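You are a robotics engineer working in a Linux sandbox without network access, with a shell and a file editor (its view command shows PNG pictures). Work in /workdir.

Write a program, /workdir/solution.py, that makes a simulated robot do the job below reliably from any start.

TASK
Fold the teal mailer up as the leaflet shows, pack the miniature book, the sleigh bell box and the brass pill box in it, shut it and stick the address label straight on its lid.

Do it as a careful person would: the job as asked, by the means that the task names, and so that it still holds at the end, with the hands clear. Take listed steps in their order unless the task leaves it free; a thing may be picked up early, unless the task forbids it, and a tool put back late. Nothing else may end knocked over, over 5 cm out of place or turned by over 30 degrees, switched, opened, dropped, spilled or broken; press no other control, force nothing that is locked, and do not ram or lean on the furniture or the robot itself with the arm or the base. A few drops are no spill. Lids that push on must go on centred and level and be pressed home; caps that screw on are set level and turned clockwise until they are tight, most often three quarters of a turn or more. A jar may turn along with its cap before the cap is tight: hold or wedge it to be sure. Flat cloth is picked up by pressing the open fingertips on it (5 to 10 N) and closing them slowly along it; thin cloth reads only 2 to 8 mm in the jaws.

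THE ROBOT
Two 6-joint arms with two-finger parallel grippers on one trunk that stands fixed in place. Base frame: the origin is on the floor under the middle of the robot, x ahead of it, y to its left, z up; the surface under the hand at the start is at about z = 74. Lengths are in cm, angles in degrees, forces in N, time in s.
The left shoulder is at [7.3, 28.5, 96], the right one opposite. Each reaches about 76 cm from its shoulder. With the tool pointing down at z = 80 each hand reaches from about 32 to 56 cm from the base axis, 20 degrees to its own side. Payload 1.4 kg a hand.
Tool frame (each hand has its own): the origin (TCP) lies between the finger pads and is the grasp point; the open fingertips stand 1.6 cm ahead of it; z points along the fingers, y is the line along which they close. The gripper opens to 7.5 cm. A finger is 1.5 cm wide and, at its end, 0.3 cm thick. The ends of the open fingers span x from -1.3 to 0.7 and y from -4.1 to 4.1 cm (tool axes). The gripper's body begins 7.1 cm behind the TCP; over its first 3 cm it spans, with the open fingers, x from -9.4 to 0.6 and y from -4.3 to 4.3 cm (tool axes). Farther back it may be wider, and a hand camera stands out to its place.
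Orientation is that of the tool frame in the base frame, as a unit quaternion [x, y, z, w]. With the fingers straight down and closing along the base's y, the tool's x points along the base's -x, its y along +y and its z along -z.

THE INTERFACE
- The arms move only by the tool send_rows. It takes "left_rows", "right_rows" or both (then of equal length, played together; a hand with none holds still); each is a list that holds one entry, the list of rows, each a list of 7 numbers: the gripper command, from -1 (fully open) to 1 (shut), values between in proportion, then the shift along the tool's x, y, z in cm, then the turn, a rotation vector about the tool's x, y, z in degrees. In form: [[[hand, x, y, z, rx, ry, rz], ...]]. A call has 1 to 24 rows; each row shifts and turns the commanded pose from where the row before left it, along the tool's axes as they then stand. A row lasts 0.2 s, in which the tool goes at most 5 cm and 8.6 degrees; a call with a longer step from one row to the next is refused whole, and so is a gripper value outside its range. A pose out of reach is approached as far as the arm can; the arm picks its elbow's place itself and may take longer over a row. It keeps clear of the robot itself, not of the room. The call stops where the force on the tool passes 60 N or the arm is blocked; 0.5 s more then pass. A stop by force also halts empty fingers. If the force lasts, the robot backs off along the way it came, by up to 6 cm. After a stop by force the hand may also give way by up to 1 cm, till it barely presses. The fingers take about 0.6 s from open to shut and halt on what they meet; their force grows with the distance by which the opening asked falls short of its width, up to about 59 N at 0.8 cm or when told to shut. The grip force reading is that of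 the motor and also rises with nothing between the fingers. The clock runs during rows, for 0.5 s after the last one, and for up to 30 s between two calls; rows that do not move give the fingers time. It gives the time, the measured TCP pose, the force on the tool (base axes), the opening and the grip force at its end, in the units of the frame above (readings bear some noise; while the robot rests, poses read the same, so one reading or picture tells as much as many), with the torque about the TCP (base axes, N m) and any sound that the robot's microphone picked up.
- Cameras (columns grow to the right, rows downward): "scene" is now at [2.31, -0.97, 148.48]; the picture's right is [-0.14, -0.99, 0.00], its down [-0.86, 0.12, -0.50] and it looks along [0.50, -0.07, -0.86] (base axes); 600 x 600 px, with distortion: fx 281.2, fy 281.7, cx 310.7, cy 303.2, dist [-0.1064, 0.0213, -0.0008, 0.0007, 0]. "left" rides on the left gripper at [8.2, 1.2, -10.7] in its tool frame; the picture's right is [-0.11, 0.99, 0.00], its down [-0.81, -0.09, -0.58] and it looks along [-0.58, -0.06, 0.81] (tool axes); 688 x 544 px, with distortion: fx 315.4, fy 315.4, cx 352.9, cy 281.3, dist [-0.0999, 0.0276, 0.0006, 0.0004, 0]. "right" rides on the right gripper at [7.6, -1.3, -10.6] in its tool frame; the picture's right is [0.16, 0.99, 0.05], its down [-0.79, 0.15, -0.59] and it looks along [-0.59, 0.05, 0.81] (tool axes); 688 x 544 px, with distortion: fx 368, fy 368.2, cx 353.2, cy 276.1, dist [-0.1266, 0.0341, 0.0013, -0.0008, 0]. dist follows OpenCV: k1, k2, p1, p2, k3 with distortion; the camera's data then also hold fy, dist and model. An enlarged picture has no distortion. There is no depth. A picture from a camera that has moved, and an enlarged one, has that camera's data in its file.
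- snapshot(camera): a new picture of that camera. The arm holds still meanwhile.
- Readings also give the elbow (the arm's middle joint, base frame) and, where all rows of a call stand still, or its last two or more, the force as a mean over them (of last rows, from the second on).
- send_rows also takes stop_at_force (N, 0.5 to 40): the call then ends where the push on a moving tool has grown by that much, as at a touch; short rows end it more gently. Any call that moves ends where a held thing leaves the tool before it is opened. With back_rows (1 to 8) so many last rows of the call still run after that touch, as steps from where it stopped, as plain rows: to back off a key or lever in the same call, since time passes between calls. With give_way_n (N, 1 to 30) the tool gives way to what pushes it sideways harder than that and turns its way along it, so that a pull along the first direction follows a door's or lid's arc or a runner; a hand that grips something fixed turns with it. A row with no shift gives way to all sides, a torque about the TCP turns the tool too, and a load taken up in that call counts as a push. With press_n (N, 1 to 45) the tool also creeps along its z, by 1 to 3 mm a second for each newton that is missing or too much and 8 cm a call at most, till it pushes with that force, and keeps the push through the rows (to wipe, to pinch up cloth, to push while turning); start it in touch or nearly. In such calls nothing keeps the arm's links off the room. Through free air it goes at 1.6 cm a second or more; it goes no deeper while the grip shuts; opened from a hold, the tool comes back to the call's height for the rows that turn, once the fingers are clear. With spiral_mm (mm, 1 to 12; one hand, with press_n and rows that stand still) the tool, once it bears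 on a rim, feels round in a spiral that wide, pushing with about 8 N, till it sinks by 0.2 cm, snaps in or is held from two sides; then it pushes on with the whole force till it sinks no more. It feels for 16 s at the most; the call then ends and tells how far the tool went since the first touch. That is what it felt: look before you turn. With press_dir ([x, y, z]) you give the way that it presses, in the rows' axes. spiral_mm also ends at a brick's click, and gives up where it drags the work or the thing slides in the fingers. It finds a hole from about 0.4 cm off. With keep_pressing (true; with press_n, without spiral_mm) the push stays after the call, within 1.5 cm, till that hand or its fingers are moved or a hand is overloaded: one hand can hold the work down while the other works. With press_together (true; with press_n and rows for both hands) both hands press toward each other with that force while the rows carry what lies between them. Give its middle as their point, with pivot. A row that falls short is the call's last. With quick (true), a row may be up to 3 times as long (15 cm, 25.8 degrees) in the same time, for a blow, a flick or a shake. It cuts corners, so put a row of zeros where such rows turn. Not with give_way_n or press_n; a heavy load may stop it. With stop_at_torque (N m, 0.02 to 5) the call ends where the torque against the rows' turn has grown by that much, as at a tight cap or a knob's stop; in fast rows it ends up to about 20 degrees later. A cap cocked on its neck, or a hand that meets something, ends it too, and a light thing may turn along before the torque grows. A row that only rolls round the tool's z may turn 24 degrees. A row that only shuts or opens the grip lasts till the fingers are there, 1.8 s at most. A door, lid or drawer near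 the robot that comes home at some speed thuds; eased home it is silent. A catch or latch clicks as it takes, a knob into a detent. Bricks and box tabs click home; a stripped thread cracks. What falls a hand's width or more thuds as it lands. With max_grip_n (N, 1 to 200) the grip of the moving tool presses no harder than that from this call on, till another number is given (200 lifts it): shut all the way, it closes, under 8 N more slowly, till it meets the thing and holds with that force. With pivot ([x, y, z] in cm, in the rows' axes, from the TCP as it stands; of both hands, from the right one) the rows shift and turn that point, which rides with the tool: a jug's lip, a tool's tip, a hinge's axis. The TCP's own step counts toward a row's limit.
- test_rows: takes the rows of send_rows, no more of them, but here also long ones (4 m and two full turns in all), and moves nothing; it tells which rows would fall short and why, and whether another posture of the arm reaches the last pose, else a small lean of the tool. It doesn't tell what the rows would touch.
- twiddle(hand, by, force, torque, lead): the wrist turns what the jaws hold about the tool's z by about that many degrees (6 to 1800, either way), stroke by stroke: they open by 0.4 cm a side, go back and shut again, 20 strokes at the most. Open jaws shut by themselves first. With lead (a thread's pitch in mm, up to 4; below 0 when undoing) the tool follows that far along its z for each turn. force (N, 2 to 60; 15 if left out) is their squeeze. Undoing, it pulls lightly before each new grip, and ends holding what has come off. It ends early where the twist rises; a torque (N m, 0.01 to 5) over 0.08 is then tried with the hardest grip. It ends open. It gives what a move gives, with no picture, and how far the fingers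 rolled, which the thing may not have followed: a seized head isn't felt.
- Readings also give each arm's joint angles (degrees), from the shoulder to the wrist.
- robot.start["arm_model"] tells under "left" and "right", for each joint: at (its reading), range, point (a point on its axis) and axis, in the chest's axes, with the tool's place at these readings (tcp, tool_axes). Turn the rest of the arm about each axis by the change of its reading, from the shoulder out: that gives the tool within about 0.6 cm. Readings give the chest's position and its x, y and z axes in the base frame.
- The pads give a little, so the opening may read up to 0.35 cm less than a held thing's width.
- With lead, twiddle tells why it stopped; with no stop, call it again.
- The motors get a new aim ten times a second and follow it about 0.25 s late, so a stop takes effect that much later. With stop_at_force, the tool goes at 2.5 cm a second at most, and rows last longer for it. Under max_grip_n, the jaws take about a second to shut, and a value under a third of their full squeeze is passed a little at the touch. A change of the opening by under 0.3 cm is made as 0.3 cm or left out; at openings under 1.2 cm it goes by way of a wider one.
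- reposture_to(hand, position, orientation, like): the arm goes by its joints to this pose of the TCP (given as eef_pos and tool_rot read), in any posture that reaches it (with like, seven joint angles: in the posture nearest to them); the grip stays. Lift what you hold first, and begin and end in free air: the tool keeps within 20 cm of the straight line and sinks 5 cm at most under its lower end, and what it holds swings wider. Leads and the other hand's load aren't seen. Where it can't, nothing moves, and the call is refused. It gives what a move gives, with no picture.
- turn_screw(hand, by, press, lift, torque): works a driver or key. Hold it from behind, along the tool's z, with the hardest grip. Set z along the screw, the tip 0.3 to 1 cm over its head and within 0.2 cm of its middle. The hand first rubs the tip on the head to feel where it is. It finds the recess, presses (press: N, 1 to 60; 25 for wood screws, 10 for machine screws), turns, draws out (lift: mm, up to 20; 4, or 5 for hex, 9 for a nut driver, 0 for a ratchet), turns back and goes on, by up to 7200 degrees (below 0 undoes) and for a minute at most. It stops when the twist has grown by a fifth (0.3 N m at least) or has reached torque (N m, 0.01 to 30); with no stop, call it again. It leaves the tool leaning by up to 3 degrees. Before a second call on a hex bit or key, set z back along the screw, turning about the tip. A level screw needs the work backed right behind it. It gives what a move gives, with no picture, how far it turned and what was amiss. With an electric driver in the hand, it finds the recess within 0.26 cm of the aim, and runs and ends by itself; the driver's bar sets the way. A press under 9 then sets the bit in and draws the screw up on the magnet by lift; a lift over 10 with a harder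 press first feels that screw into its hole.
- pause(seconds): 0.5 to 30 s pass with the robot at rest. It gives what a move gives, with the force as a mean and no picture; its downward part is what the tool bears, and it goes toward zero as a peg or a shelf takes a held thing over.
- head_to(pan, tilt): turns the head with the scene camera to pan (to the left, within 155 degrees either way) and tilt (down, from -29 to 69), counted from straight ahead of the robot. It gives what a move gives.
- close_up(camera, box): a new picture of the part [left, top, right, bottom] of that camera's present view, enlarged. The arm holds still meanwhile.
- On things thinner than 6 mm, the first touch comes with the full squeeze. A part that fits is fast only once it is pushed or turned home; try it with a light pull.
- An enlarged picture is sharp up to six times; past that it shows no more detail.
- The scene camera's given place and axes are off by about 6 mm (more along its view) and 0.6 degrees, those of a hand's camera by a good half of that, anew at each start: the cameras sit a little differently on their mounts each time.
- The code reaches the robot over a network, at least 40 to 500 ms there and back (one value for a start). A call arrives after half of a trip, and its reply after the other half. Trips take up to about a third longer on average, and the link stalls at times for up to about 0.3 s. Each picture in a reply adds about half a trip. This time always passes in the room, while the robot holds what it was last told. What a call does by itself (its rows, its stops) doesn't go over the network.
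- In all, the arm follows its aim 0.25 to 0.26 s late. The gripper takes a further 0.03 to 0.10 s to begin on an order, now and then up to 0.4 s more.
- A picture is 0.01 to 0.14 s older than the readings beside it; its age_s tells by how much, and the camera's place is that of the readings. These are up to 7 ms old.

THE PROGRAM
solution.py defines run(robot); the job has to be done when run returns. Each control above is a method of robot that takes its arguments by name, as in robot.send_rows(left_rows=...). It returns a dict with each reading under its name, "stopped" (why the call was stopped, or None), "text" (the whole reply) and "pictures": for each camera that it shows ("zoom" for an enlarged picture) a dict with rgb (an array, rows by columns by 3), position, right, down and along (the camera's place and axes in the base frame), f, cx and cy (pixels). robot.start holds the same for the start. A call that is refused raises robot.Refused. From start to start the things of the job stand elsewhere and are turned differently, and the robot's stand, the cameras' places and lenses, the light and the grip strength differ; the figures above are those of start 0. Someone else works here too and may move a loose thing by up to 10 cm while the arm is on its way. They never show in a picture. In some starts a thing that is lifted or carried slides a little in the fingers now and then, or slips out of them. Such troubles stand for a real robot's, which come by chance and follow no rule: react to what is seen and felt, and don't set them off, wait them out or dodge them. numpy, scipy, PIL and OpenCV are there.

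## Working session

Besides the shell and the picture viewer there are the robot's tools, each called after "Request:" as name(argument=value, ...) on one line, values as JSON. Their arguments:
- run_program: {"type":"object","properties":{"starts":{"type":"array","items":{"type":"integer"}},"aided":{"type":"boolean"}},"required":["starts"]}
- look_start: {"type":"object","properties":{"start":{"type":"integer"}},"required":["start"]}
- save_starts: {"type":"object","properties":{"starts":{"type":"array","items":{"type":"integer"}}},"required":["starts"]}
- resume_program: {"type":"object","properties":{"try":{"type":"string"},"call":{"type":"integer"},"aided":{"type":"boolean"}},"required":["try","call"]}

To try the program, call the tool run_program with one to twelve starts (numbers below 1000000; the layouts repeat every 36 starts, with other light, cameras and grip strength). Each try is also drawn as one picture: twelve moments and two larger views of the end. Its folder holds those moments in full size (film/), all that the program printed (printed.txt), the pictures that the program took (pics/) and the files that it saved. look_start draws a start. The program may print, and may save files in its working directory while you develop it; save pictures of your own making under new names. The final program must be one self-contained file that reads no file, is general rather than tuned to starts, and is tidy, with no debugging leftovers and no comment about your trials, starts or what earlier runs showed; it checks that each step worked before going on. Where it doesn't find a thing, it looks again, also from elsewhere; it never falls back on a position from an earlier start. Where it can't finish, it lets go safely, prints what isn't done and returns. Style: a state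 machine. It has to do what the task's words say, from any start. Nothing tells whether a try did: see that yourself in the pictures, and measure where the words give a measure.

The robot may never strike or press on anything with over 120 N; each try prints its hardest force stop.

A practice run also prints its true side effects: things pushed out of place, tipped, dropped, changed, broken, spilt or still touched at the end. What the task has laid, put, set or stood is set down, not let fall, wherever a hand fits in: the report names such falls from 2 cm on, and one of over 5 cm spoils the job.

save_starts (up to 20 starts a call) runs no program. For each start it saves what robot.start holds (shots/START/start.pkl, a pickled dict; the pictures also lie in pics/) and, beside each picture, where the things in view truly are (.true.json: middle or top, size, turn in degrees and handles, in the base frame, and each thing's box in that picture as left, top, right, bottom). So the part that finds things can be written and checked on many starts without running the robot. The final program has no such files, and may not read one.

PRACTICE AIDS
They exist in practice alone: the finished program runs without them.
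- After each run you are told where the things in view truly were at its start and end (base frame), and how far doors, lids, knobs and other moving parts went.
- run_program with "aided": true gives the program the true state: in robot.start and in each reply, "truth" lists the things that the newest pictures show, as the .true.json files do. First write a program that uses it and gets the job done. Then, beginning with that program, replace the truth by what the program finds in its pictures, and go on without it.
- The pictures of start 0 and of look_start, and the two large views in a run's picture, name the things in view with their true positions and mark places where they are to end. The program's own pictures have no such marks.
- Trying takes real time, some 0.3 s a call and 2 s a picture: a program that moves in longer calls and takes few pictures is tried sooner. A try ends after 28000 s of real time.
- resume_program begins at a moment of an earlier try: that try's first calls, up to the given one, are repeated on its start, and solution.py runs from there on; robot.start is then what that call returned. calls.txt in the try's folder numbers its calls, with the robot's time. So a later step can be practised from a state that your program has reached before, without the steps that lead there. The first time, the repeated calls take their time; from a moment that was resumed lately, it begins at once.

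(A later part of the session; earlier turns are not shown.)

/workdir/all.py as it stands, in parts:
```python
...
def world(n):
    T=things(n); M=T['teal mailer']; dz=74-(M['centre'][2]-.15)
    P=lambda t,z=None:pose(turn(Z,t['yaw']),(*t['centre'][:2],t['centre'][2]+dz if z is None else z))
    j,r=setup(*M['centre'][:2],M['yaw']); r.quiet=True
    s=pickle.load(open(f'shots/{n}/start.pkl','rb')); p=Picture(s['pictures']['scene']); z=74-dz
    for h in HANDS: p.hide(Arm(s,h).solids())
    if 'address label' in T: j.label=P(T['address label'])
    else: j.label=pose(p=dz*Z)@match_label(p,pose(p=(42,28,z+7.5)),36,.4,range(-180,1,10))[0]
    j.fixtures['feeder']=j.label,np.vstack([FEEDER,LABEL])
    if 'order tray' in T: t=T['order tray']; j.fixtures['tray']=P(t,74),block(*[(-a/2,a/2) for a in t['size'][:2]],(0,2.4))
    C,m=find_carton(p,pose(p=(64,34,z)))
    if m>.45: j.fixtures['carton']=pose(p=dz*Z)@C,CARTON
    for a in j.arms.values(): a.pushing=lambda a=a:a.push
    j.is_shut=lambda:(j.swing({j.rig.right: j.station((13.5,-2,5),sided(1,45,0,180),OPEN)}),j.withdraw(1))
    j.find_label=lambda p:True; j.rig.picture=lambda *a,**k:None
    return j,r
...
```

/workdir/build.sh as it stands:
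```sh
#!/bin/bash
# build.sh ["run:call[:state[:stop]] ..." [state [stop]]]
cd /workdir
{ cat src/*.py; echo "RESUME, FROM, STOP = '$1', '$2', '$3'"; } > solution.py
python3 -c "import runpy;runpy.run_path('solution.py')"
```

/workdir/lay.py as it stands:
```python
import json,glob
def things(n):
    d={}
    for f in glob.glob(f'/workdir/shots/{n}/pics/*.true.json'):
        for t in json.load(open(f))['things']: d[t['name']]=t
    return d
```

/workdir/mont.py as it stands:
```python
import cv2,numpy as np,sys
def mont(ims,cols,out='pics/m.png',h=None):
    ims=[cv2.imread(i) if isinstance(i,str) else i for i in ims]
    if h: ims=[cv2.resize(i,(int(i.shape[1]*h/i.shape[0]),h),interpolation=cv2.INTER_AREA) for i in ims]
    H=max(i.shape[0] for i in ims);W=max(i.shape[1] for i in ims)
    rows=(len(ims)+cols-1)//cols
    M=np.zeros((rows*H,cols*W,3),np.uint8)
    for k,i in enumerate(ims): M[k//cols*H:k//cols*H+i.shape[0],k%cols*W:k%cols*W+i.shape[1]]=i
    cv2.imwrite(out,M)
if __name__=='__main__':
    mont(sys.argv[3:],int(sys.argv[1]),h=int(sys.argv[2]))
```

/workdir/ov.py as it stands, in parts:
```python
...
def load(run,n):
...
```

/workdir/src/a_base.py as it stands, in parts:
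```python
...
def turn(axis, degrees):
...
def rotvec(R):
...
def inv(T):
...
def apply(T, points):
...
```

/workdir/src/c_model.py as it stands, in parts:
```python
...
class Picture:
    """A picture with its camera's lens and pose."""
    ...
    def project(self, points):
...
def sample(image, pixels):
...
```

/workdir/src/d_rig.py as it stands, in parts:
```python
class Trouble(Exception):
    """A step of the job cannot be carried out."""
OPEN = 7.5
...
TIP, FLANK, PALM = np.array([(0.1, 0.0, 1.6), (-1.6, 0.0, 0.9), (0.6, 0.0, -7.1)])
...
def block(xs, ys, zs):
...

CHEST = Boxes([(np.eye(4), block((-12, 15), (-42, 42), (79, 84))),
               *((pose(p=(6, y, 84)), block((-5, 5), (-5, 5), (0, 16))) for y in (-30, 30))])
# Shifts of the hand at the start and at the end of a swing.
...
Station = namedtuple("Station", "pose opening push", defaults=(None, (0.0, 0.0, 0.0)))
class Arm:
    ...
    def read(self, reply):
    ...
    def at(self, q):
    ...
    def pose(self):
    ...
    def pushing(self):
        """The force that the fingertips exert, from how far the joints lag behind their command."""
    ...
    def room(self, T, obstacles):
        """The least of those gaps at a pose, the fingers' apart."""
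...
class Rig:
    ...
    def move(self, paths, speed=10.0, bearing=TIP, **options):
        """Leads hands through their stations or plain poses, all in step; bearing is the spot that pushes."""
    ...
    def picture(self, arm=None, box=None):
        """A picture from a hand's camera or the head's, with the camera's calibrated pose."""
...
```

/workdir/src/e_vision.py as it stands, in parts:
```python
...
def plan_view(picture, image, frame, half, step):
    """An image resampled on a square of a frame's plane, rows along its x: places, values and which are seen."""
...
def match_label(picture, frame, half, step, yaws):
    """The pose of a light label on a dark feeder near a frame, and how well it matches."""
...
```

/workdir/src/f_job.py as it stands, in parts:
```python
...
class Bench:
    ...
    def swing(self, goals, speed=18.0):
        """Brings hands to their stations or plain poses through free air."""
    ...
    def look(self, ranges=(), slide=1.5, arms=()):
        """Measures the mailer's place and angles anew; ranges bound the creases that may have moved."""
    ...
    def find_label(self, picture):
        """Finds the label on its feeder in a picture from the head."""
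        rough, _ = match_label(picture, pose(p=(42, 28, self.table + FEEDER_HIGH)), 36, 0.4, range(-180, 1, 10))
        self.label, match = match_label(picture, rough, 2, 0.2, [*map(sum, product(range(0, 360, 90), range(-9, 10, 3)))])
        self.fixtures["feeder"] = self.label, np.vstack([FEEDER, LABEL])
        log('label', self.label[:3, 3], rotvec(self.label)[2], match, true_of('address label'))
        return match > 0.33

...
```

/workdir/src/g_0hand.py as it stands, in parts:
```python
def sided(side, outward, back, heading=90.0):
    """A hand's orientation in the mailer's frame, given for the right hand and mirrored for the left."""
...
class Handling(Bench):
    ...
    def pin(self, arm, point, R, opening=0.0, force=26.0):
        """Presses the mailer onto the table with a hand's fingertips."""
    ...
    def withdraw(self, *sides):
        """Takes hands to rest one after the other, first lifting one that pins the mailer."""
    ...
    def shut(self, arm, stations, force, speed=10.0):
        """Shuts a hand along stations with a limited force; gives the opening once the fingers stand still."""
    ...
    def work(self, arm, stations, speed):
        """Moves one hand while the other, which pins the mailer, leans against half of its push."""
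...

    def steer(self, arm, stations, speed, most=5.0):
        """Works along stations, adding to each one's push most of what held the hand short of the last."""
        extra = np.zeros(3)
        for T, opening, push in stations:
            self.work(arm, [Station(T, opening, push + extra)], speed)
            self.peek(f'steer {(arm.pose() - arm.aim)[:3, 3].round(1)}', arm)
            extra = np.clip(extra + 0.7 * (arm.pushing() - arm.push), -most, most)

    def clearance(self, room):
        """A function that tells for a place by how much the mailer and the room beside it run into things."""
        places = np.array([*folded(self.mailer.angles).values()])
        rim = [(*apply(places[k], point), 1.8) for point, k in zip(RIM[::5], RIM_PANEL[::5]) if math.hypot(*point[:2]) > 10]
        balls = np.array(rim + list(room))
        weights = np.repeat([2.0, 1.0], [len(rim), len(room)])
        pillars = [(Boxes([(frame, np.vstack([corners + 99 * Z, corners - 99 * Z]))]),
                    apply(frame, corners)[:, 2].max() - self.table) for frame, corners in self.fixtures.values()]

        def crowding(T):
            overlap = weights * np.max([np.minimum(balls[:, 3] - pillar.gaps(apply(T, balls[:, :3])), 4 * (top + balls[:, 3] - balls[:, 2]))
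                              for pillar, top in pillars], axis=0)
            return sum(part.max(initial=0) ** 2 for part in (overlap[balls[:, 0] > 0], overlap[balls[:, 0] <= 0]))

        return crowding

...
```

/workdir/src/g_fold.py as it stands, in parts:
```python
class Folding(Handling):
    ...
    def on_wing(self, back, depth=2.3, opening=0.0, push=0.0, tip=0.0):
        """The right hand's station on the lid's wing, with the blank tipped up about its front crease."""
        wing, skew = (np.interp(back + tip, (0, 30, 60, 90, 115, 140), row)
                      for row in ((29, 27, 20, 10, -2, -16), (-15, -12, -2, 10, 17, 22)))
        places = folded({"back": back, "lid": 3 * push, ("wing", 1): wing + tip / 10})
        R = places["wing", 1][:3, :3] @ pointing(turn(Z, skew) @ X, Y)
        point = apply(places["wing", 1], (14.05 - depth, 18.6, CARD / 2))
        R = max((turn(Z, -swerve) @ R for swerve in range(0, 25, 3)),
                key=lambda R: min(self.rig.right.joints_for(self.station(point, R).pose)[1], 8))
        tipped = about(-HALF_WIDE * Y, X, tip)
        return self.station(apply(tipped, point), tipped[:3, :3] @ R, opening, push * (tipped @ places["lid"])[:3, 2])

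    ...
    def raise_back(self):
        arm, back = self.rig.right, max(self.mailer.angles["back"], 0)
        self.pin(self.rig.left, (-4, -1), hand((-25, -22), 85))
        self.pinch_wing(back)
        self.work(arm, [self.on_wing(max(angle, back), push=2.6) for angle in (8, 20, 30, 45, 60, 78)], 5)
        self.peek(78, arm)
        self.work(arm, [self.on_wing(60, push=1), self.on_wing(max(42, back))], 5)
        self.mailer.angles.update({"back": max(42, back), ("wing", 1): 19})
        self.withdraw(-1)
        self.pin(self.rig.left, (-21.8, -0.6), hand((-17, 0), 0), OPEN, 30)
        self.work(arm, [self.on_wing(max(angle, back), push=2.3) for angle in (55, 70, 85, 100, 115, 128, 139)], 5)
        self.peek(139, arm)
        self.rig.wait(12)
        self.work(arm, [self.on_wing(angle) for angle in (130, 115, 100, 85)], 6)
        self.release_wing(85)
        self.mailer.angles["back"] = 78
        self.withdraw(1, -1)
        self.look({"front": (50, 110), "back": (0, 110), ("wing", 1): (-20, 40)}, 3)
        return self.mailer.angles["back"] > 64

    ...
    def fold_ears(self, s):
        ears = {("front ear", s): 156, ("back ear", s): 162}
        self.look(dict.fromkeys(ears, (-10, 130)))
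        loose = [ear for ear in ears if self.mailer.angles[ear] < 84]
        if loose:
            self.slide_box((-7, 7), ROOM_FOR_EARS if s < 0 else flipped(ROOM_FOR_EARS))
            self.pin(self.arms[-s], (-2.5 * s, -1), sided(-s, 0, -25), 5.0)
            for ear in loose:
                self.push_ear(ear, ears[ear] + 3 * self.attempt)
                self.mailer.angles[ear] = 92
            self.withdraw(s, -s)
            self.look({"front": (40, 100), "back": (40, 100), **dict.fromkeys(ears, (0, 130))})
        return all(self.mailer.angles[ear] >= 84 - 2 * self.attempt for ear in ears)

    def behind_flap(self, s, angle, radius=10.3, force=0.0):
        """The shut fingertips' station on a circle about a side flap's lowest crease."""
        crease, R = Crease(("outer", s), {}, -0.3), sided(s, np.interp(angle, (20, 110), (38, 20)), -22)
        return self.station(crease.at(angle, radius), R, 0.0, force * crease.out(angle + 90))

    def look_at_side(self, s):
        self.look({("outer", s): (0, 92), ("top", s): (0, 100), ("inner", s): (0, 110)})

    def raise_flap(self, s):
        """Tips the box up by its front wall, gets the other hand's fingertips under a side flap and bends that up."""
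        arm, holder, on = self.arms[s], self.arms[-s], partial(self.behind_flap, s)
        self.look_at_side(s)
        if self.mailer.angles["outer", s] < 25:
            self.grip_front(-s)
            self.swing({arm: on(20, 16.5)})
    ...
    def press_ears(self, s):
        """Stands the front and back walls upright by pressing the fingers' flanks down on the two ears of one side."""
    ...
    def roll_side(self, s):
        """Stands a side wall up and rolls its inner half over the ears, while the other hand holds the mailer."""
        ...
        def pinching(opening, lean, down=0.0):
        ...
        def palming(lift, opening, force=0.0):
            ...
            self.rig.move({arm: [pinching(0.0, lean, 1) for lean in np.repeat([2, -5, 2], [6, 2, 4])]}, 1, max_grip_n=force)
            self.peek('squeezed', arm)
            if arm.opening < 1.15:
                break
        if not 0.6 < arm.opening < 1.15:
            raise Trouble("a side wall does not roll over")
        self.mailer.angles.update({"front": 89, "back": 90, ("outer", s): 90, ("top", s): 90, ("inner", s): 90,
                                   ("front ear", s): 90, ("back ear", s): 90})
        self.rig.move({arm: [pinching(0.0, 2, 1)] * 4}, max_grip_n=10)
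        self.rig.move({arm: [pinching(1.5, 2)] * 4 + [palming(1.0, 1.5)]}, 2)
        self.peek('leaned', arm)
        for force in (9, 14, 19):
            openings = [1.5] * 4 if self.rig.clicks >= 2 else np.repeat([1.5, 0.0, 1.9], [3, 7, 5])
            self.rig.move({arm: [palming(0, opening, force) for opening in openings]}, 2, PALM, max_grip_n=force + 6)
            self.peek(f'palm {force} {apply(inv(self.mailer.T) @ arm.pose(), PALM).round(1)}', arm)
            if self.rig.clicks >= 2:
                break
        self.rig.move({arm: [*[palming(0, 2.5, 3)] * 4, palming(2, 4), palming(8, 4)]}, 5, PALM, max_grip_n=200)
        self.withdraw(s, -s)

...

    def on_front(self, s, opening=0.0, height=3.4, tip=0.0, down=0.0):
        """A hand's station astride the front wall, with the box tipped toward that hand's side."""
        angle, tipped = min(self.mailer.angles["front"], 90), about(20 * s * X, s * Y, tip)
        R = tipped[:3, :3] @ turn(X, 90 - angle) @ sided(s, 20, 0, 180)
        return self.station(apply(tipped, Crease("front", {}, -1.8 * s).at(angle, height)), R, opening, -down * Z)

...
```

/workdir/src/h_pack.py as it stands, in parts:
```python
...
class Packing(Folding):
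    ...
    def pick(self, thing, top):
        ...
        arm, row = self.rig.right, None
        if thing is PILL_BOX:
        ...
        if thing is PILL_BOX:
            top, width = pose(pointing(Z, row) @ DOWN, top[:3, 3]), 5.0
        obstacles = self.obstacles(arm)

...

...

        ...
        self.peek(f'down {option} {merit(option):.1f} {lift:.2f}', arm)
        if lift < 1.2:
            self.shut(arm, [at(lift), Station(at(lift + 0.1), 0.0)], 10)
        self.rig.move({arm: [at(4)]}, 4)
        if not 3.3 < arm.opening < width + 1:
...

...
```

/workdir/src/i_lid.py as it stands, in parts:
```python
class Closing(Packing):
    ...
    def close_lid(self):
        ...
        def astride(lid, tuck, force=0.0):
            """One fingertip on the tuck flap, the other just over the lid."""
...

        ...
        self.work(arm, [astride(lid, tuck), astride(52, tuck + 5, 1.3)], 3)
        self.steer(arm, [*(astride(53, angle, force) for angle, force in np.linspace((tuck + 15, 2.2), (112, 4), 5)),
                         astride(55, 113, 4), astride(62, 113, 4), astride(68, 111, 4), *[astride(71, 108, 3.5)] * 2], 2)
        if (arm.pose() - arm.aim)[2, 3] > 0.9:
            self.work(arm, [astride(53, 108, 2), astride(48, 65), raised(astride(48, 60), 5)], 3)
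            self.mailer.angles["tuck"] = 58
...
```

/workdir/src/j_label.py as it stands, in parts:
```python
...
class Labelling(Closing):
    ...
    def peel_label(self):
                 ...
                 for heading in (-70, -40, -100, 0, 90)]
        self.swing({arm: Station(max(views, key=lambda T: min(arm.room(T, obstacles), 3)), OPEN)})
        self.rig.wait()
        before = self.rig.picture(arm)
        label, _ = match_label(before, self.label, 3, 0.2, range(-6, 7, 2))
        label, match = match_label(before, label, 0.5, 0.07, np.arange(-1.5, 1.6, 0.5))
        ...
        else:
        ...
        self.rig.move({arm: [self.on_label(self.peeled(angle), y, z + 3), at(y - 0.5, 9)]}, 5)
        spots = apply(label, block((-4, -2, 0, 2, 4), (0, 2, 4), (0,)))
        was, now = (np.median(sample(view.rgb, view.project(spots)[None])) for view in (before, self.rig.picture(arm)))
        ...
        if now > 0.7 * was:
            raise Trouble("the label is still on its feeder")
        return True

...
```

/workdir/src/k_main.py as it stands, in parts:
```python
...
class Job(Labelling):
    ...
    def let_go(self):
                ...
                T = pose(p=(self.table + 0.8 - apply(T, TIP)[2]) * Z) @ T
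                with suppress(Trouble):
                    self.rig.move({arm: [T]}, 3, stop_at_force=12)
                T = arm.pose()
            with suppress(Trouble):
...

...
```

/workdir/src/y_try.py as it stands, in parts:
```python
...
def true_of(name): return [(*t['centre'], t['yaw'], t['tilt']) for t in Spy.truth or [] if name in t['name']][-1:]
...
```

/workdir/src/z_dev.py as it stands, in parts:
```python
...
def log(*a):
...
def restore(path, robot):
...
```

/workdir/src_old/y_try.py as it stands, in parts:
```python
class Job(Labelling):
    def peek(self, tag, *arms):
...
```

View /workdir/pics/m.png

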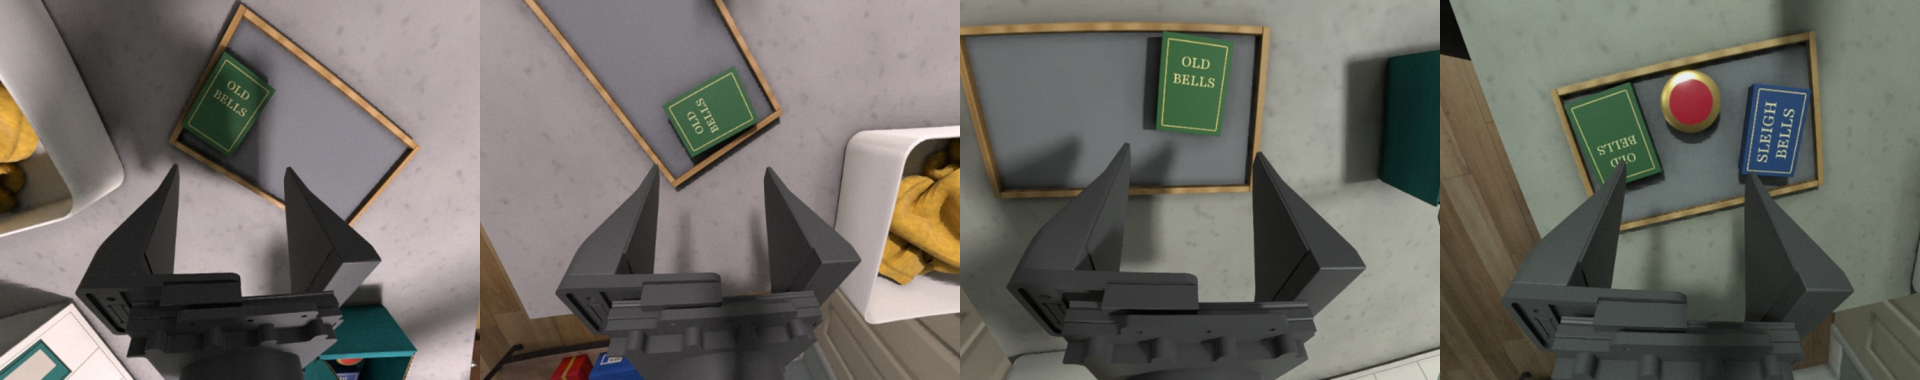

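```bash
cd /workdir; cat > e.py <<'E'
from sub import sub,cut
import re
def rep(f,a,b):
    s=open('src/'+f).read(); assert s.count(a)==1,(f,a,s.count(a)); open('src/'+f,'w').write(s.replace(a,b))
def span(f,a,z,b):
    s=open('src/'+f).read(); i=s.index(a); j=s.index(z,i); open('src/'+f,'w').write(s[:i]+b+s[j:])
E
cp e.py ed.py; cat > e.py <<'E'
from ed import *
span('g_fold.py','''        self.rig.move({arm: [pinching(0.0, 2, 1)] * 4}, max_grip_n=10)''','''        self.rig.move({arm: [*[palming(0, 2.5, 3)]''','''        self.rig.move({arm: [pinching(1.5, 2)] * 4})
        for grip, force in ((8, 14), (14, 22), (8, 28), (22, 32)):
            self.rig.move({arm: [palming(0.8, 1.5)] * 3}, 2, PALM)
            self.shut(arm, [palming(0.8, 0.0)], grip)
            self.peek('leaned', arm)
            self.rig.move({arm: [palming(0, 0.0, force)] * 5}, 2, PALM)
            self.peek(f'palm {force} {apply(inv(self.mailer.T) @ arm.pose(), PALM).round(1)}', arm)
            if self.rig.clicks >= 2:
                break
''')
span('g_fold.py','''        self.withdraw(s, -s)

    def first_side''','''    def on_front''','''        self.withdraw(s, -s)
        log('clicks', self.rig.clicks)
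        if self.rig.clicks < 2:
            self.look_at_side(s)
        angles = self.mailer.angles
        return angles["outer", s] > 82 and angles["top", s] + angles["inner", s] > 170

    def first_side(self):
        self.look({(ear, s): (70, 120) for ear in ("front ear", "back ear") for s in (-1, 1)})
        self.look({"front": (40, 100), "back": (40, 100)})
        self.press_ears(-1)
        return self.roll_side(1)

    def second_side(self):
        self.pin(self.rig.right, (5.5, -0.5), sided(1, 10, -23))
        return self.roll_side(-1)

''')
rep('g_fold.py','''((29, 27, 20, 10, -2, -16), (-15''','''((29, 27, 20, 10, -6, -26 - 6 * self.attempt), (-15''')
rep('g_fold.py','''        return self.mailer.angles["back"] > 64''','''        return self.mailer.angles["back"] > 64 and self.mailer.angles["wing", 1] < 10 + self.attempt''')
rep('d_rig.py','''block((-12, 15), (-42, 42), (79, 84))),
''','''block((-12, 15), (-42, 42), (79, 84))), (np.eye(4), block((-12, 10), (-7, 7), (84, 150))),
''')
rep('f_job.py','''            self.swing({arm: Station(max(views, key=lambda T: min(arm.room(T, obstacles), 3)), OPEN)})
            pictures''','''            with suppress(Trouble):
                self.swing({arm: Station(max(views, key=lambda T: min(arm.room(T, obstacles), 3)), OPEN)})
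            pictures''')
span('g_0hand.py','    def steer(','    def clearance','''    def steer(self, arm, stations, speed, until=lambda: False):
        """Works along stations until a condition holds, adding to each push most of what held the hand back before."""
        extra = np.zeros(3)
        for T, opening, push in stations:
            self.work(arm, [Station(T, opening, push + extra)], speed)
            self.peek(f'steer {(arm.pose() - arm.aim)[:3, 3].round(1)}', arm)
            if until():
                return True
            extra = np.clip(extra + 0.7 * (arm.pushing() - arm.push), -5, 5)
        return False

''')
span('i_lid.py','''        self.steer(arm, [*(astride(53''','''            self.work(arm, [astride(53, 108, 2)''','''        curling = [(53, angle, force) for angle, force in np.linspace((tuck + 15, 2.2), (112, 4), 5)]
        entering = [(55, 113, 3.8), (62, 113, 3.5), (68, 111, 3), (71, 108, 2.5), (72, 108, 2), (74, 106, 1.5), (76, 105, 1)]
        inside = astride(68, 109).pose[2, 3]
        if not self.steer(arm, [astride(*step) for step in curling + entering], 2, lambda: arm.pose()[2, 3] < inside):
''')
rep('j_label.py','''[*map(sum, product(range(0, 360, 90), range(-9, 10, 3)))])''','''range(0, 360, 3))''')
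rep('j_label.py','''3, 0.2, range(-6, 7, 2))''','''3, 0.2, range(-20, 21, 2))''')
span('j_label.py','''        spots = apply(label, block((-4, -2, 0, 2, 4), (0, 2, 4), (0,)))''','''            raise Trouble("the label is still''','''        spots = (apply(label, block(range(-4, 5), rows, (0,))) for rows in ((0, 2, 4), (6, 7, 8)))
        (was, now), (_, bare) = ([np.median(sample(view.rgb, view.project(area)[None])) for view in (before, after)]
                                 for after in [self.rig.picture(arm)] for area in spots)
        log('peeled', was, now, bare, true_of('address label'), true_of('feeder'))
        if now > max(0.7 * was, 1.7 * bare):
''')
rep('h_pack.py','''top[:3, 3]), 5.0''','''top[:3, 3]), 1.57 * width''')
rep('h_pack.py','''        if lift < 1.2:
            self.shut(arm, [at(lift), Station(at(lift + 0.1), 0.0)], 10)
''','''        for height in np.arange(lift, 1.2, 0.3):
            if self.shut(arm, [at(height), Station(at(height + 0.1), 0.0)], 10) < width + 0.05 + 0.1 * self.attempt:
                break
            # The tray's rim is in the jaws too, so the next grip is a little higher.
            self.rig.move({arm: [Station(arm.aim, min(width + 1.6, OPEN))] * 4})
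''')
E
python3 e.py; ls shots | wc -l; python3 - <<'E'
import json,glob,numpy as np
seen=set()
for d in sorted(glob.glob('/workdir/shots/*'),key=lambda d:int(d.split('/')[-1])):
    n=int(d.split('/')[-1])
    if n>35: continue
    T={}
    for f in glob.glob(d+'/pics/*scene.true.json'):
        j=json.load(open(f)); j=j if isinstance(j,list) else j.get('things',j)
        for t in j: T[t['name']]=t
    new=[k for k in T if k not in seen and not k.startswith('teal mailer ')]
    for k in new: print(n,k,T[k].get('size'),T[k].get('centre')); seen.add(k)
E
```

```text
36
0 teal mailer [19.6, 11.8, 0.3] [48.0, -1.3, 74.1]
0 miniature book [4.8, 6.5, 1.7] [42.5, -51.7, 75.4]
0 sleigh bell box [7.0, 4.5, 1.9] [34.6, -38.6, 75.5]
0 brass pill box [4.3, 4.3, 1.8] [35.6, -47.4, 75.5]
0 address label [10.0, 9.2, 0.0] [55.2, 33.2, 81.5]
0 order tray [13.6, 22.3, 1.2] [37.8, -45.6, 74.6]
1 label feeder [12.0, 11.8, 7.5] [50.6, 31.5, 76.9]
1 mailing carton back flap None [63.3, 22.2, 82.9]
2 mailing carton left flap None [45.9, 33.9, 82.4]
2 mailing carton front flap None [55.7, 29.6, 82.9]
2 mailing carton [16.8, 12.8, 6.2] [54.2, 35.9, 76.2]
2 mailing carton right flap None [62.5, 37.9, 82.4]Traceback (most recent call last):
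  File "/workdir/e.py", line 58, in <module>
    rep('j_label.py','''[*map(sum, product(range(0, 360, 90), range(-9, 10, 3)))])''','''range(0, 360, 3))''')
    ~~~^^^^^^^^^^^^^^^^^^^^^^^^^^^^^^^^^^^^^^^^^^^^^^^^^^^^^^^^^^^^^^^^^^^^^^^^^^^^^^^^^^^^^^^^^^^^^^^^^^^^^^^
  File "/workdir/ed.py", line 4, in rep
    s=open('src/'+f).read(); assert s.count(a)==1,(f,a,s.count(a)); open('src/'+f,'w').write(s.replace(a,b))
                                    ^^^^^^^^^^^^^
AssertionError: ('j_label.py', '[*map(sum, product(range(0, 360, 90), range(-9, 10, 3)))])', 0)
```

```bash
cd /workdir; python3 - <<'E'
s=open('e.py').read(); i=s.index("rep('j_label.py','''[*map(sum")
open('e.py','w').write('from ed import *\n'+s[i:].replace("rep('j_label.py','''[*map(sum","rep('f_job.py','''[*map(sum"))
E
python3 e.py; ./build.sh; cat > t.py <<'E'
from ov import *
import json
ims=[]
for n in range(36):
    st=pickle.load(open(f'shots/{n}/start.pkl','rb')); p=Picture(st['pictures']['scene'])
    g,v,seen=plan_view(p,p.rgb,pose(turn(Z,180),(52,0,74)),66,0.45)
    im=np.uint8(255*(v[...,::-1]/255.)**.7)[55:235].copy(); cv2.putText(im,str(n),(3,14),0,.5,(0,255,255),1); ims.append(im)
from mont import mont
mont(ims,6)
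E
python3 t.py
```

```text
(no output)
```

View /workdir/pics/m.png

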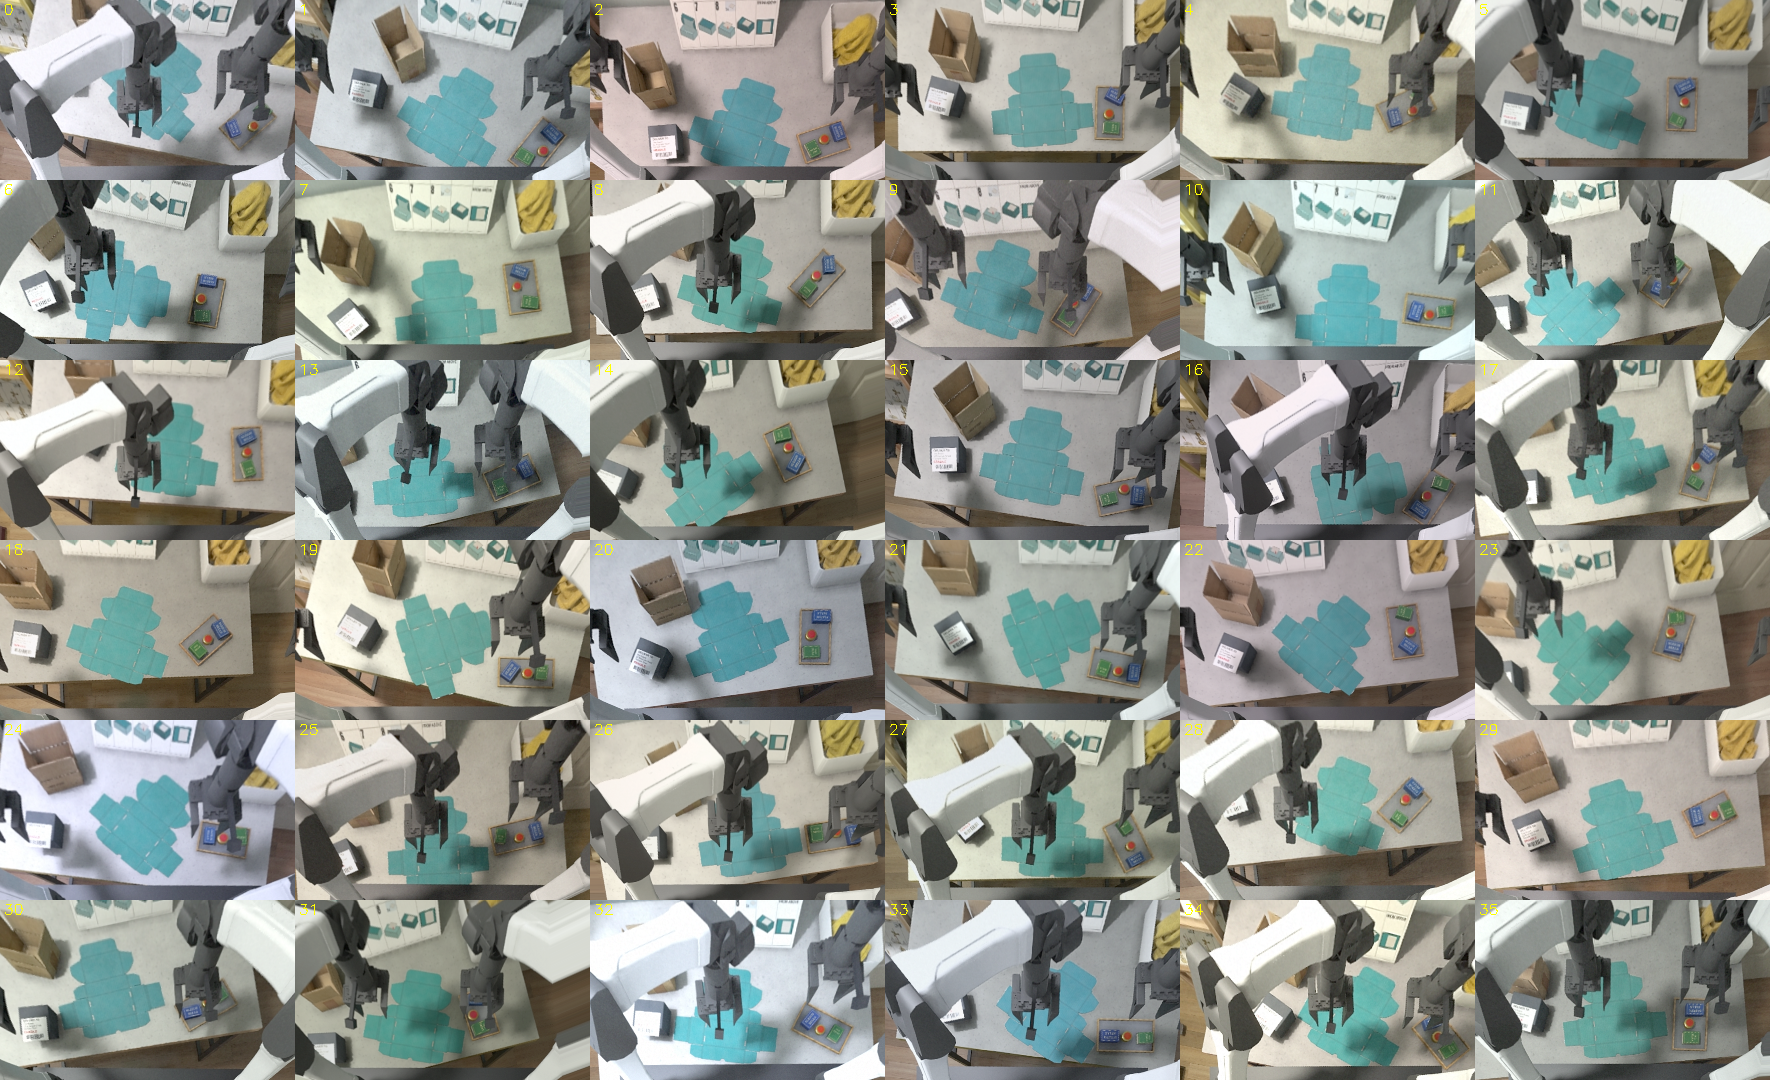

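```bash
cd /workdir; cat > t.py <<'E'
from ov import *
import time,re
for d in sorted(glob.glob('runs/115_start*')):
    st,job=restore(d+'/ck007.pkl',None); p=load(d[5:],8); t=time.time(); ok=job.find_label(p)
    tr=[(t['centre'],t['yaw']) for t in p.d['truth'] if 'address label' in t['name']][-1:]
    print(d[-7:],ok,job.label[:2,3].round(1),round(rotvec(job.label)[2]),tr,round(time.time()-t,1))
st,job=restore('runs/115_start13/ck694.pkl',None); p=load('115_start13',700)
l,m=match_label(p,job.label,3,.2,range(-20,21,2)); l,m=match_label(p,l,.5,.07,np.arange(-1.5,1.6,.5)); print(l[:3,3],rotvec(l)[2],m)
E
python3 t.py; python3 all.py "[7,30,0]" "raise the back,roll the" 2>&1 | tail -12 | cut -c1-200
```

```text
_start0 True [54.8 33.6] -87 [([55.2, 33.2, 81.5], -88.0)] 0.9
_start1 True [46.2 32. ] -101 [([47.0, 32.3, 80.7], -102.0)] 0.8
start10 True [36.5 24.6] -77 [([36.2, 25.1, 81.4], -76.0)] 0.8
start11 True [27.7 50.6] -85 [([28.2, 50.5, 81.0], -83.0)] 0.9
start13 True [25.7 47.6] -96 [([25.7, 47.9, 80.7], -94.0)] 0.9
start16 True [29.7 23.7] -70 [([29.8, 24.6, 81.2], -68.0)] 0.9
start19 True [46.5 36. ] -123 [([47.6, 36.2, 81.8], -121.0)] 0.9
start21 True [45.6 31.7] -57 [([45.2, 32.2, 80.6], -58.0)] 0.7
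start25 True [26.6 41. ] -67 [([25.4, 41.8, 80.7], -66.0)] 0.7
start27 True [43.5 26.2] -50 [([43.4, 26.1, 81.8], -50.0)] 0.8
start31 True [22.8 49.2] -87 [([22.6, 49.5, 80.8], -87.0)] 0.8
_start5 True [37.5 42.8] -100 [([37.4, 43.3, 82.1], -101.0)] 0.8
[25.83 47.95 80.59] -94.0 0.4703024923801422
7 (40,-2,-90) (40,-2,-90) (40,-6,-90) (40,-6,-90) (40,-6,-90) (42,6,-90)
    right side over: X1543 f 
   e left side over: X1589 d 
   box to the label: card=-1.3(Rbody/lid:1253)
30 (44,13,-90) (43,15,-90) (43,3,-90) (43,10,-90) (43,5,-90) (43,5,-90)
    right side over: X1543 f 
   e left side over: X1589 d 
0 (43,-3,-90) (43,-3,-90) (43,-9,-90) (43,-7,-90) (43,-7,-90) (42,6,-90)
    right side over: X1543 f 
   e left side over: X1589 d 
   box to the label: card=-1.3(Rbody/lid:1253)
```

Request:
run_program(starts=[4,8,12,14,17,18,22,23,24,26,46,61], aided=true)

```text
start 4: the program ran to its end; ended at 1389 s after 691 calls; force stops 0; side effects: none; picture: runs/116_start4/film.png
truly, at the start (base frame, cm): teal mailer middle [43.5, 1.5, 73.3], turned -99.0 degrees; miniature book middle [50.4, -41.4, 74.4], turned 47.0 degrees; teal mailer inside top [43.9, 1.4, 73.4], turned -99.0 degrees; sleigh bell box middle [39.9, -30.5, 74.7], turned 15.0 degrees; brass pill box middle [43.0, -38.6, 74.5], turned 137.0 degrees; address label middle [43.8, 37.4, 80.6], turned -122.0 degrees; teal mailer right inner wall middle [40.4, -18.2, 73.3], turned to 0.0 degrees (shut 90.0, open 0.0); label feeder middle [46.9, 35.5, 76.9], turned -122.0 degrees; teal mailer right wall top middle [41.0, -14.8, 73.3], turned to 0.0 degrees (shut 90.0, open 0.0); teal mailer right outer wall middle [41.5, -11.3, 73.3], turned to -0.0 degrees (shut 90.0, open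 0.0); teal mailer right front ear middle [32.8, -9.1, 73.3], turned to -0.0 degrees (shut 90.0, open 0.0); order tray middle [45.2, -36.2, 73.7], turned 26.0 degrees; teal mailer right back ear middle [50.5, -11.9, 73.3], turned to 0.0 degrees (shut 90.0, open 0.0); mailing carton front flap middle [58.1, 28.4, 82.9], turned to 6.0 degrees (shut -90.0, open 60.0); mailing carton left flap middle [64.8, 36.9, 82.4], turned to 7.0 degrees (shut -90.0, open 60.0); teal mailer left inner wall middle [46.6, 21.2, 73.3], turned to 0.0 degrees (shut 90.0, open 0.0)
truly, at the end (base frame, cm): teal mailer middle [43.1, 5.9, 73.3], turned -98.0 degrees; address label middle [43.1, 5.9, 79.5], turned -99.0 degrees; label feeder middle [46.9, 35.5, 76.9], turned -122.0 degrees; order tray middle [45.3, -36.0, 73.7], turned 26.0 degrees; mailing carton front flap middle [58.1, 28.4, 82.9], turned to 6.0 degrees (shut -90.0, open 60.0); teal mailer left wall top middle [44.5, 15.3, 79.5], turned to 92.1 degrees (shut 90.0, open 0.0); teal mailer left front ear middle [41.2, 15.7, 76.3], turned to 89.7 degrees (shut 90.0, open 0.0); mailing carton left flap middle [64.8, 36.9, 82.4], turned to 7.0 degrees (shut -90.0, open 60.0); teal mailer left outer wall middle [44.5, 15.6, 76.4], turned to 89.6 degrees (shut 90.0, open 0.0); teal mailer left inner wall middle [44.4, 14.9, 76.4], turned to 87.3 degrees (shut 90.0, open 0.0)
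truly, parts that move: teal mailer right inner wall turns from 90 (shut) to 0 (open) degrees: 0 at the start, 0 to 113 on the way, 86.3 at the end; teal mailer right wall top turns from 90 (shut) to 0 (open) degrees: 0 at the start, 0 to 94.3 on the way, 93 at the end; teal mailer right outer wall turns from 90 (shut) to 0 (open) degrees: -0 at the start, -1.3 to 90.7 on the way, 89.6 at the end; teal mailer right front ear turns from 90 (shut) to 0 (open) degrees: -0 at the start, -2.3 to 164.6 on the way, 89.8 at the end; teal mailer right back ear turns from 90 (shut) to 0 (open) degrees: 0 at the start, -2.8 to 157.6 on the way, 89.5 at the end; mailing carton front flap turns from -90 (shut) to 60 (open) degrees: 6 at the start, 6 to 6 on the way, 6 at the end; mailing carton left flap turns from -90 (shut) to 60 (open) degrees: 7 at the start, 7 to 7 on the way, 7 at the end; teal mailer left inner wall turns from 90 (shut) to 0 (open) degrees: 0 at the start, 0 to 111.5 on the way, 87.3 at the end

start 8: the program ran to its end; ended at 625 s after 312 calls; force stops 0; side effects: none; picture: runs/116_start8/film.png
truly, at the start (base frame, cm): teal mailer middle [38.1, 2.9, 73.9], turned -105.0 degrees; miniature book middle [42.4, -31.2, 75.2], turned 52.0 degrees; teal mailer inside top [38.5, 2.8, 74.1], turned -105.0 degrees; sleigh bell box middle [53.0, -40.3, 75.3], turned -175.0 degrees; brass pill box middle [48.3, -34.9, 75.2], turned -178.0 degrees; address label middle [34.5, 36.9, 81.3], turned -72.0 degrees; teal mailer front wall middle [29.4, 5.2, 73.9], turned to 0.0 degrees (shut 90.0, open 0.0); teal mailer right front ear middle [26.3, -6.5, 73.9], turned to -0.0 degrees (shut 90.0, open 0.0); teal mailer left front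 ear middle [32.7, 16.9, 73.9], turned to -0.0 degrees (shut 90.0, open 0.0); teal mailer right outer wall middle [34.7, -9.7, 73.9], turned to -0.0 degrees (shut 90.0, open 0.0); teal mailer left outer wall middle [41.5, 15.4, 73.9], turned to -0.0 degrees (shut 90.0, open 0.0); teal mailer right wall top middle [33.8, -13.0, 73.9], turned to 0.0 degrees (shut 90.0, open 0.0); teal mailer back wall middle [46.9, 0.5, 73.9], turned to -0.0 degrees (shut 90.0, open 0.0); teal mailer left wall top middle [42.5, 18.8, 73.9], turned to 0.0 degrees (shut 90.0, open 0.0); teal mailer right inner wall middle [32.9, -16.3, 73.9], turned to 0.0 degrees (shut 90.0, open 0.0); teal mailer left inner wall middle [43.3, 22.1, 73.9], turned to 0.0 degrees (shut 90.0, open 0.0)
truly, at the end (base frame, cm): teal mailer middle [40.1, 2.4, 73.9], turned -83.0 degrees; miniature book middle [42.4, -31.2, 75.2], turned 52.0 degrees; teal mailer inside top [40.5, 2.4, 74.1], turned -83.0 degrees; sleigh bell box middle [53.0, -40.3, 75.3], turned -175.0 degrees; brass pill box middle [48.3, -34.9, 75.2], turned -178.0 degrees; address label middle [34.5, 36.9, 81.3], turned -72.0 degrees; label feeder middle [38.0, 38.0, 77.5], turned -72.0 degrees; order tray middle [47.8, -35.5, 74.3], turned -132.0 degrees; teal mailer left inner wall middle [37.9, 22.2, 73.9], turned to 0.0 degrees (shut 90.0, open 0.0); mailing carton left flap middle [56.8, 27.5, 83.1], turned to 7.0 degrees (shut -90.0, open 60.0); teal mailer left wall top middle [38.2, 18.8, 73.9], turned to -0.0 degrees (shut 90.0, open 0.0); teal mailer left front ear middle [32.0, 13.6, 76.8], turned to -1.3 degrees (shut 90.0, open 0.0); teal mailer left lid wing middle [48.9, 14.5, 85.3], turned to 0.1 degrees (shut 90.0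, open 0.0); teal mailer right inner wall middle [42.4, -17.4, 73.9], turned to 0.0 degrees (shut 90.0, open 0.0); teal mailer left outer wall middle [38.6, 15.3, 73.9], turned to 0.0 degrees (shut 90.0, open 0.0); teal mailer left back ear middle [45.7, 15.2, 76.7], turned to -1.4 degrees (shut 90.0, open 0.0)
truly, parts that move: teal mailer front wall turns from 90 (shut) to 0 (open) degrees: 0 at the start, 0 to 134.9 on the way, 74.9 at the end; teal mailer right front ear turns from 90 (shut) to 0 (open) degrees: -0 at the start, -1.3 to 162.4 on the way, 95.2 at the end; teal mailer left front ear turns from 90 (shut) to 0 (open) degrees: -0 at the start, -1.3 to 0.4 on the way, -1.3 at the end; teal mailer right outer wall turns from 90 (shut) to 0 (open) degrees: -0 at the start, -0.6 to 0.7 on the way, 0.2 at the end; teal mailer left outer wall turns from 90 (shut) to 0 (open) degrees: -0 at the start, -4.2 to 3.1 on the way, 0 at the end; teal mailer right wall top turns from 90 (shut) to 0 (open) degrees: 0 at the start, 0 to 0 on the way, 0 at the end; teal mailer back wall turns from 90 (shut) to 0 (open) degrees: -0 at the start, -0 to 80.5 on the way, 69.1 at the end; teal mailer left wall top turns from 90 (shut) to 0 (open) degrees: 0 at the start, 0 to 1.6 on the way, -0 at the end
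Trouble trying to fold the left ears in: a move was cut short (out of reach)
Trouble trying to fold the left ears in: a move was cut short (out of reach)
Trouble trying to fold the left ears in: a move was cut short (out of reach)
Trouble trying to fold the left ears in: a move was cut short (out of reach)
Not done: fold the left ears in

start 12: the program ran to its end; ended at 1103 s after 555 calls; force stops 0; side effects: none; picture: runs/116_start12/film.png
truly, at the start (base frame, cm): teal mailer middle [45.2, -8.8, 73.9], turned -98.0 degrees; miniature book middle [43.6, -44.8, 75.2], turned 108.0 degrees; teal mailer inside top [45.6, -8.9, 74.1], turned -98.0 degrees; sleigh bell box middle [57.1, -44.1, 75.3], turned -65.0 degrees; brass pill box middle [50.8, -44.3, 75.2], turned 73.0 degrees; address label middle [53.9, 27.0, 81.3], turned -119.0 degrees; teal mailer left front ear middle [38.2, 4.5, 73.9], turned to -0.0 degrees (shut 90.0, open 0.0); teal mailer front wall middle [36.3, -7.5, 73.9], turned to 0.0 degrees (shut 90.0, open 0.0); teal mailer left outer wall middle [47.1, 4.0, 73.9], turned to -0.0 degrees (shut 90.0, open 0.0); teal mailer left wall top middle [47.7, 7.5, 73.9], turned to 0.0 degrees (shut 90.0, open 0.0); teal mailer right front ear middle [34.6, -19.5, 73.9], turned to -0.0 degrees (shut 90.0, open 0.0); teal mailer left inner wall middle [48.2, 10.9, 73.9], turned to 0.0 degrees (shut 90.0, open 0.0); teal mailer right outer wall middle [43.3, -21.7, 73.9], turned to -0.0 degrees (shut 90.0, open 0.0); teal mailer left back ear middle [55.8, 1.9, 73.9], turned to 0.0 degrees (shut 90.0, open 0.0); teal mailer back wall middle [54.2, -10.1, 73.9], turned to -0.0 degrees (shut 90.0, open 0.0); order tray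 middle [50.8, -45.1, 74.3], turned -87.0 degrees
truly, at the end (base frame, cm): teal mailer middle [42.9, -2.3, 73.9], turned -89.0 degrees; miniature book middle [43.6, -44.8, 75.2], turned 108.0 degrees; teal mailer inside top [43.3, -2.3, 74.1], turned -89.0 degrees; sleigh bell box middle [57.1, -44.1, 75.3], turned -65.0 degrees; brass pill box middle [50.8, -44.3, 75.2], turned 73.0 degrees; address label middle [53.9, 27.0, 81.3], turned -119.0 degrees; order tray middle [50.8, -45.1, 74.3], turned -87.0 degrees; teal mailer right wall top middle [43.1, -16.1, 79.2], turned to 35.3 degrees (shut 90.0, open 0.0); teal mailer right inner wall middle [43.0, -13.1, 80.2], turned to 80.8 degrees (shut 90.0, open 0.0); teal mailer left inner wall middle [42.7, 17.6, 74.1], turned to 0.3 degrees (shut 90.0, open 0.0)
truly, parts that move: teal mailer left front ear turns from 90 (shut) to 0 (open) degrees: -0 at the start, -2 to 164.3 on the way, 96.8 at the end; teal mailer front wall turns from 90 (shut) to 0 (open) degrees: 0 at the start, 0 to 135.3 on the way, 80.8 at the end; teal mailer left outer wall turns from 90 (shut) to 0 (open) degrees: -0 at the start, -4.3 to 4.9 on the way, 0.7 at the end; teal mailer left wall top turns from 90 (shut) to 0 (open) degrees: 0 at the start, 0 to 1.1 on the way, 0.5 at the end; teal mailer right front ear turns from 90 (shut) to 0 (open) degrees: -0 at the start, -2 to 160.9 on the way, 88.8 at the end; teal mailer left inner wall turns from 90 (shut) to 0 (open) degrees: 0 at the start, 0 to 0.4 on the way, 0.3 at the end; teal mailer right outer wall turns from 90 (shut) to 0 (open) degrees: -0 at the start, -0 to 90.6 on the way, 51.9 at the end; teal mailer left back ear turns from 90 (shut) to 0 (open) degrees: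 0 at the start, -1.1 to 165.8 on the way, 97.8 at the end
Not done: roll the right side over

start 14: the program ran to its end; ended at 1451 s after 768 calls; force stops 0; side effects: none; picture: runs/116_start14/film.png
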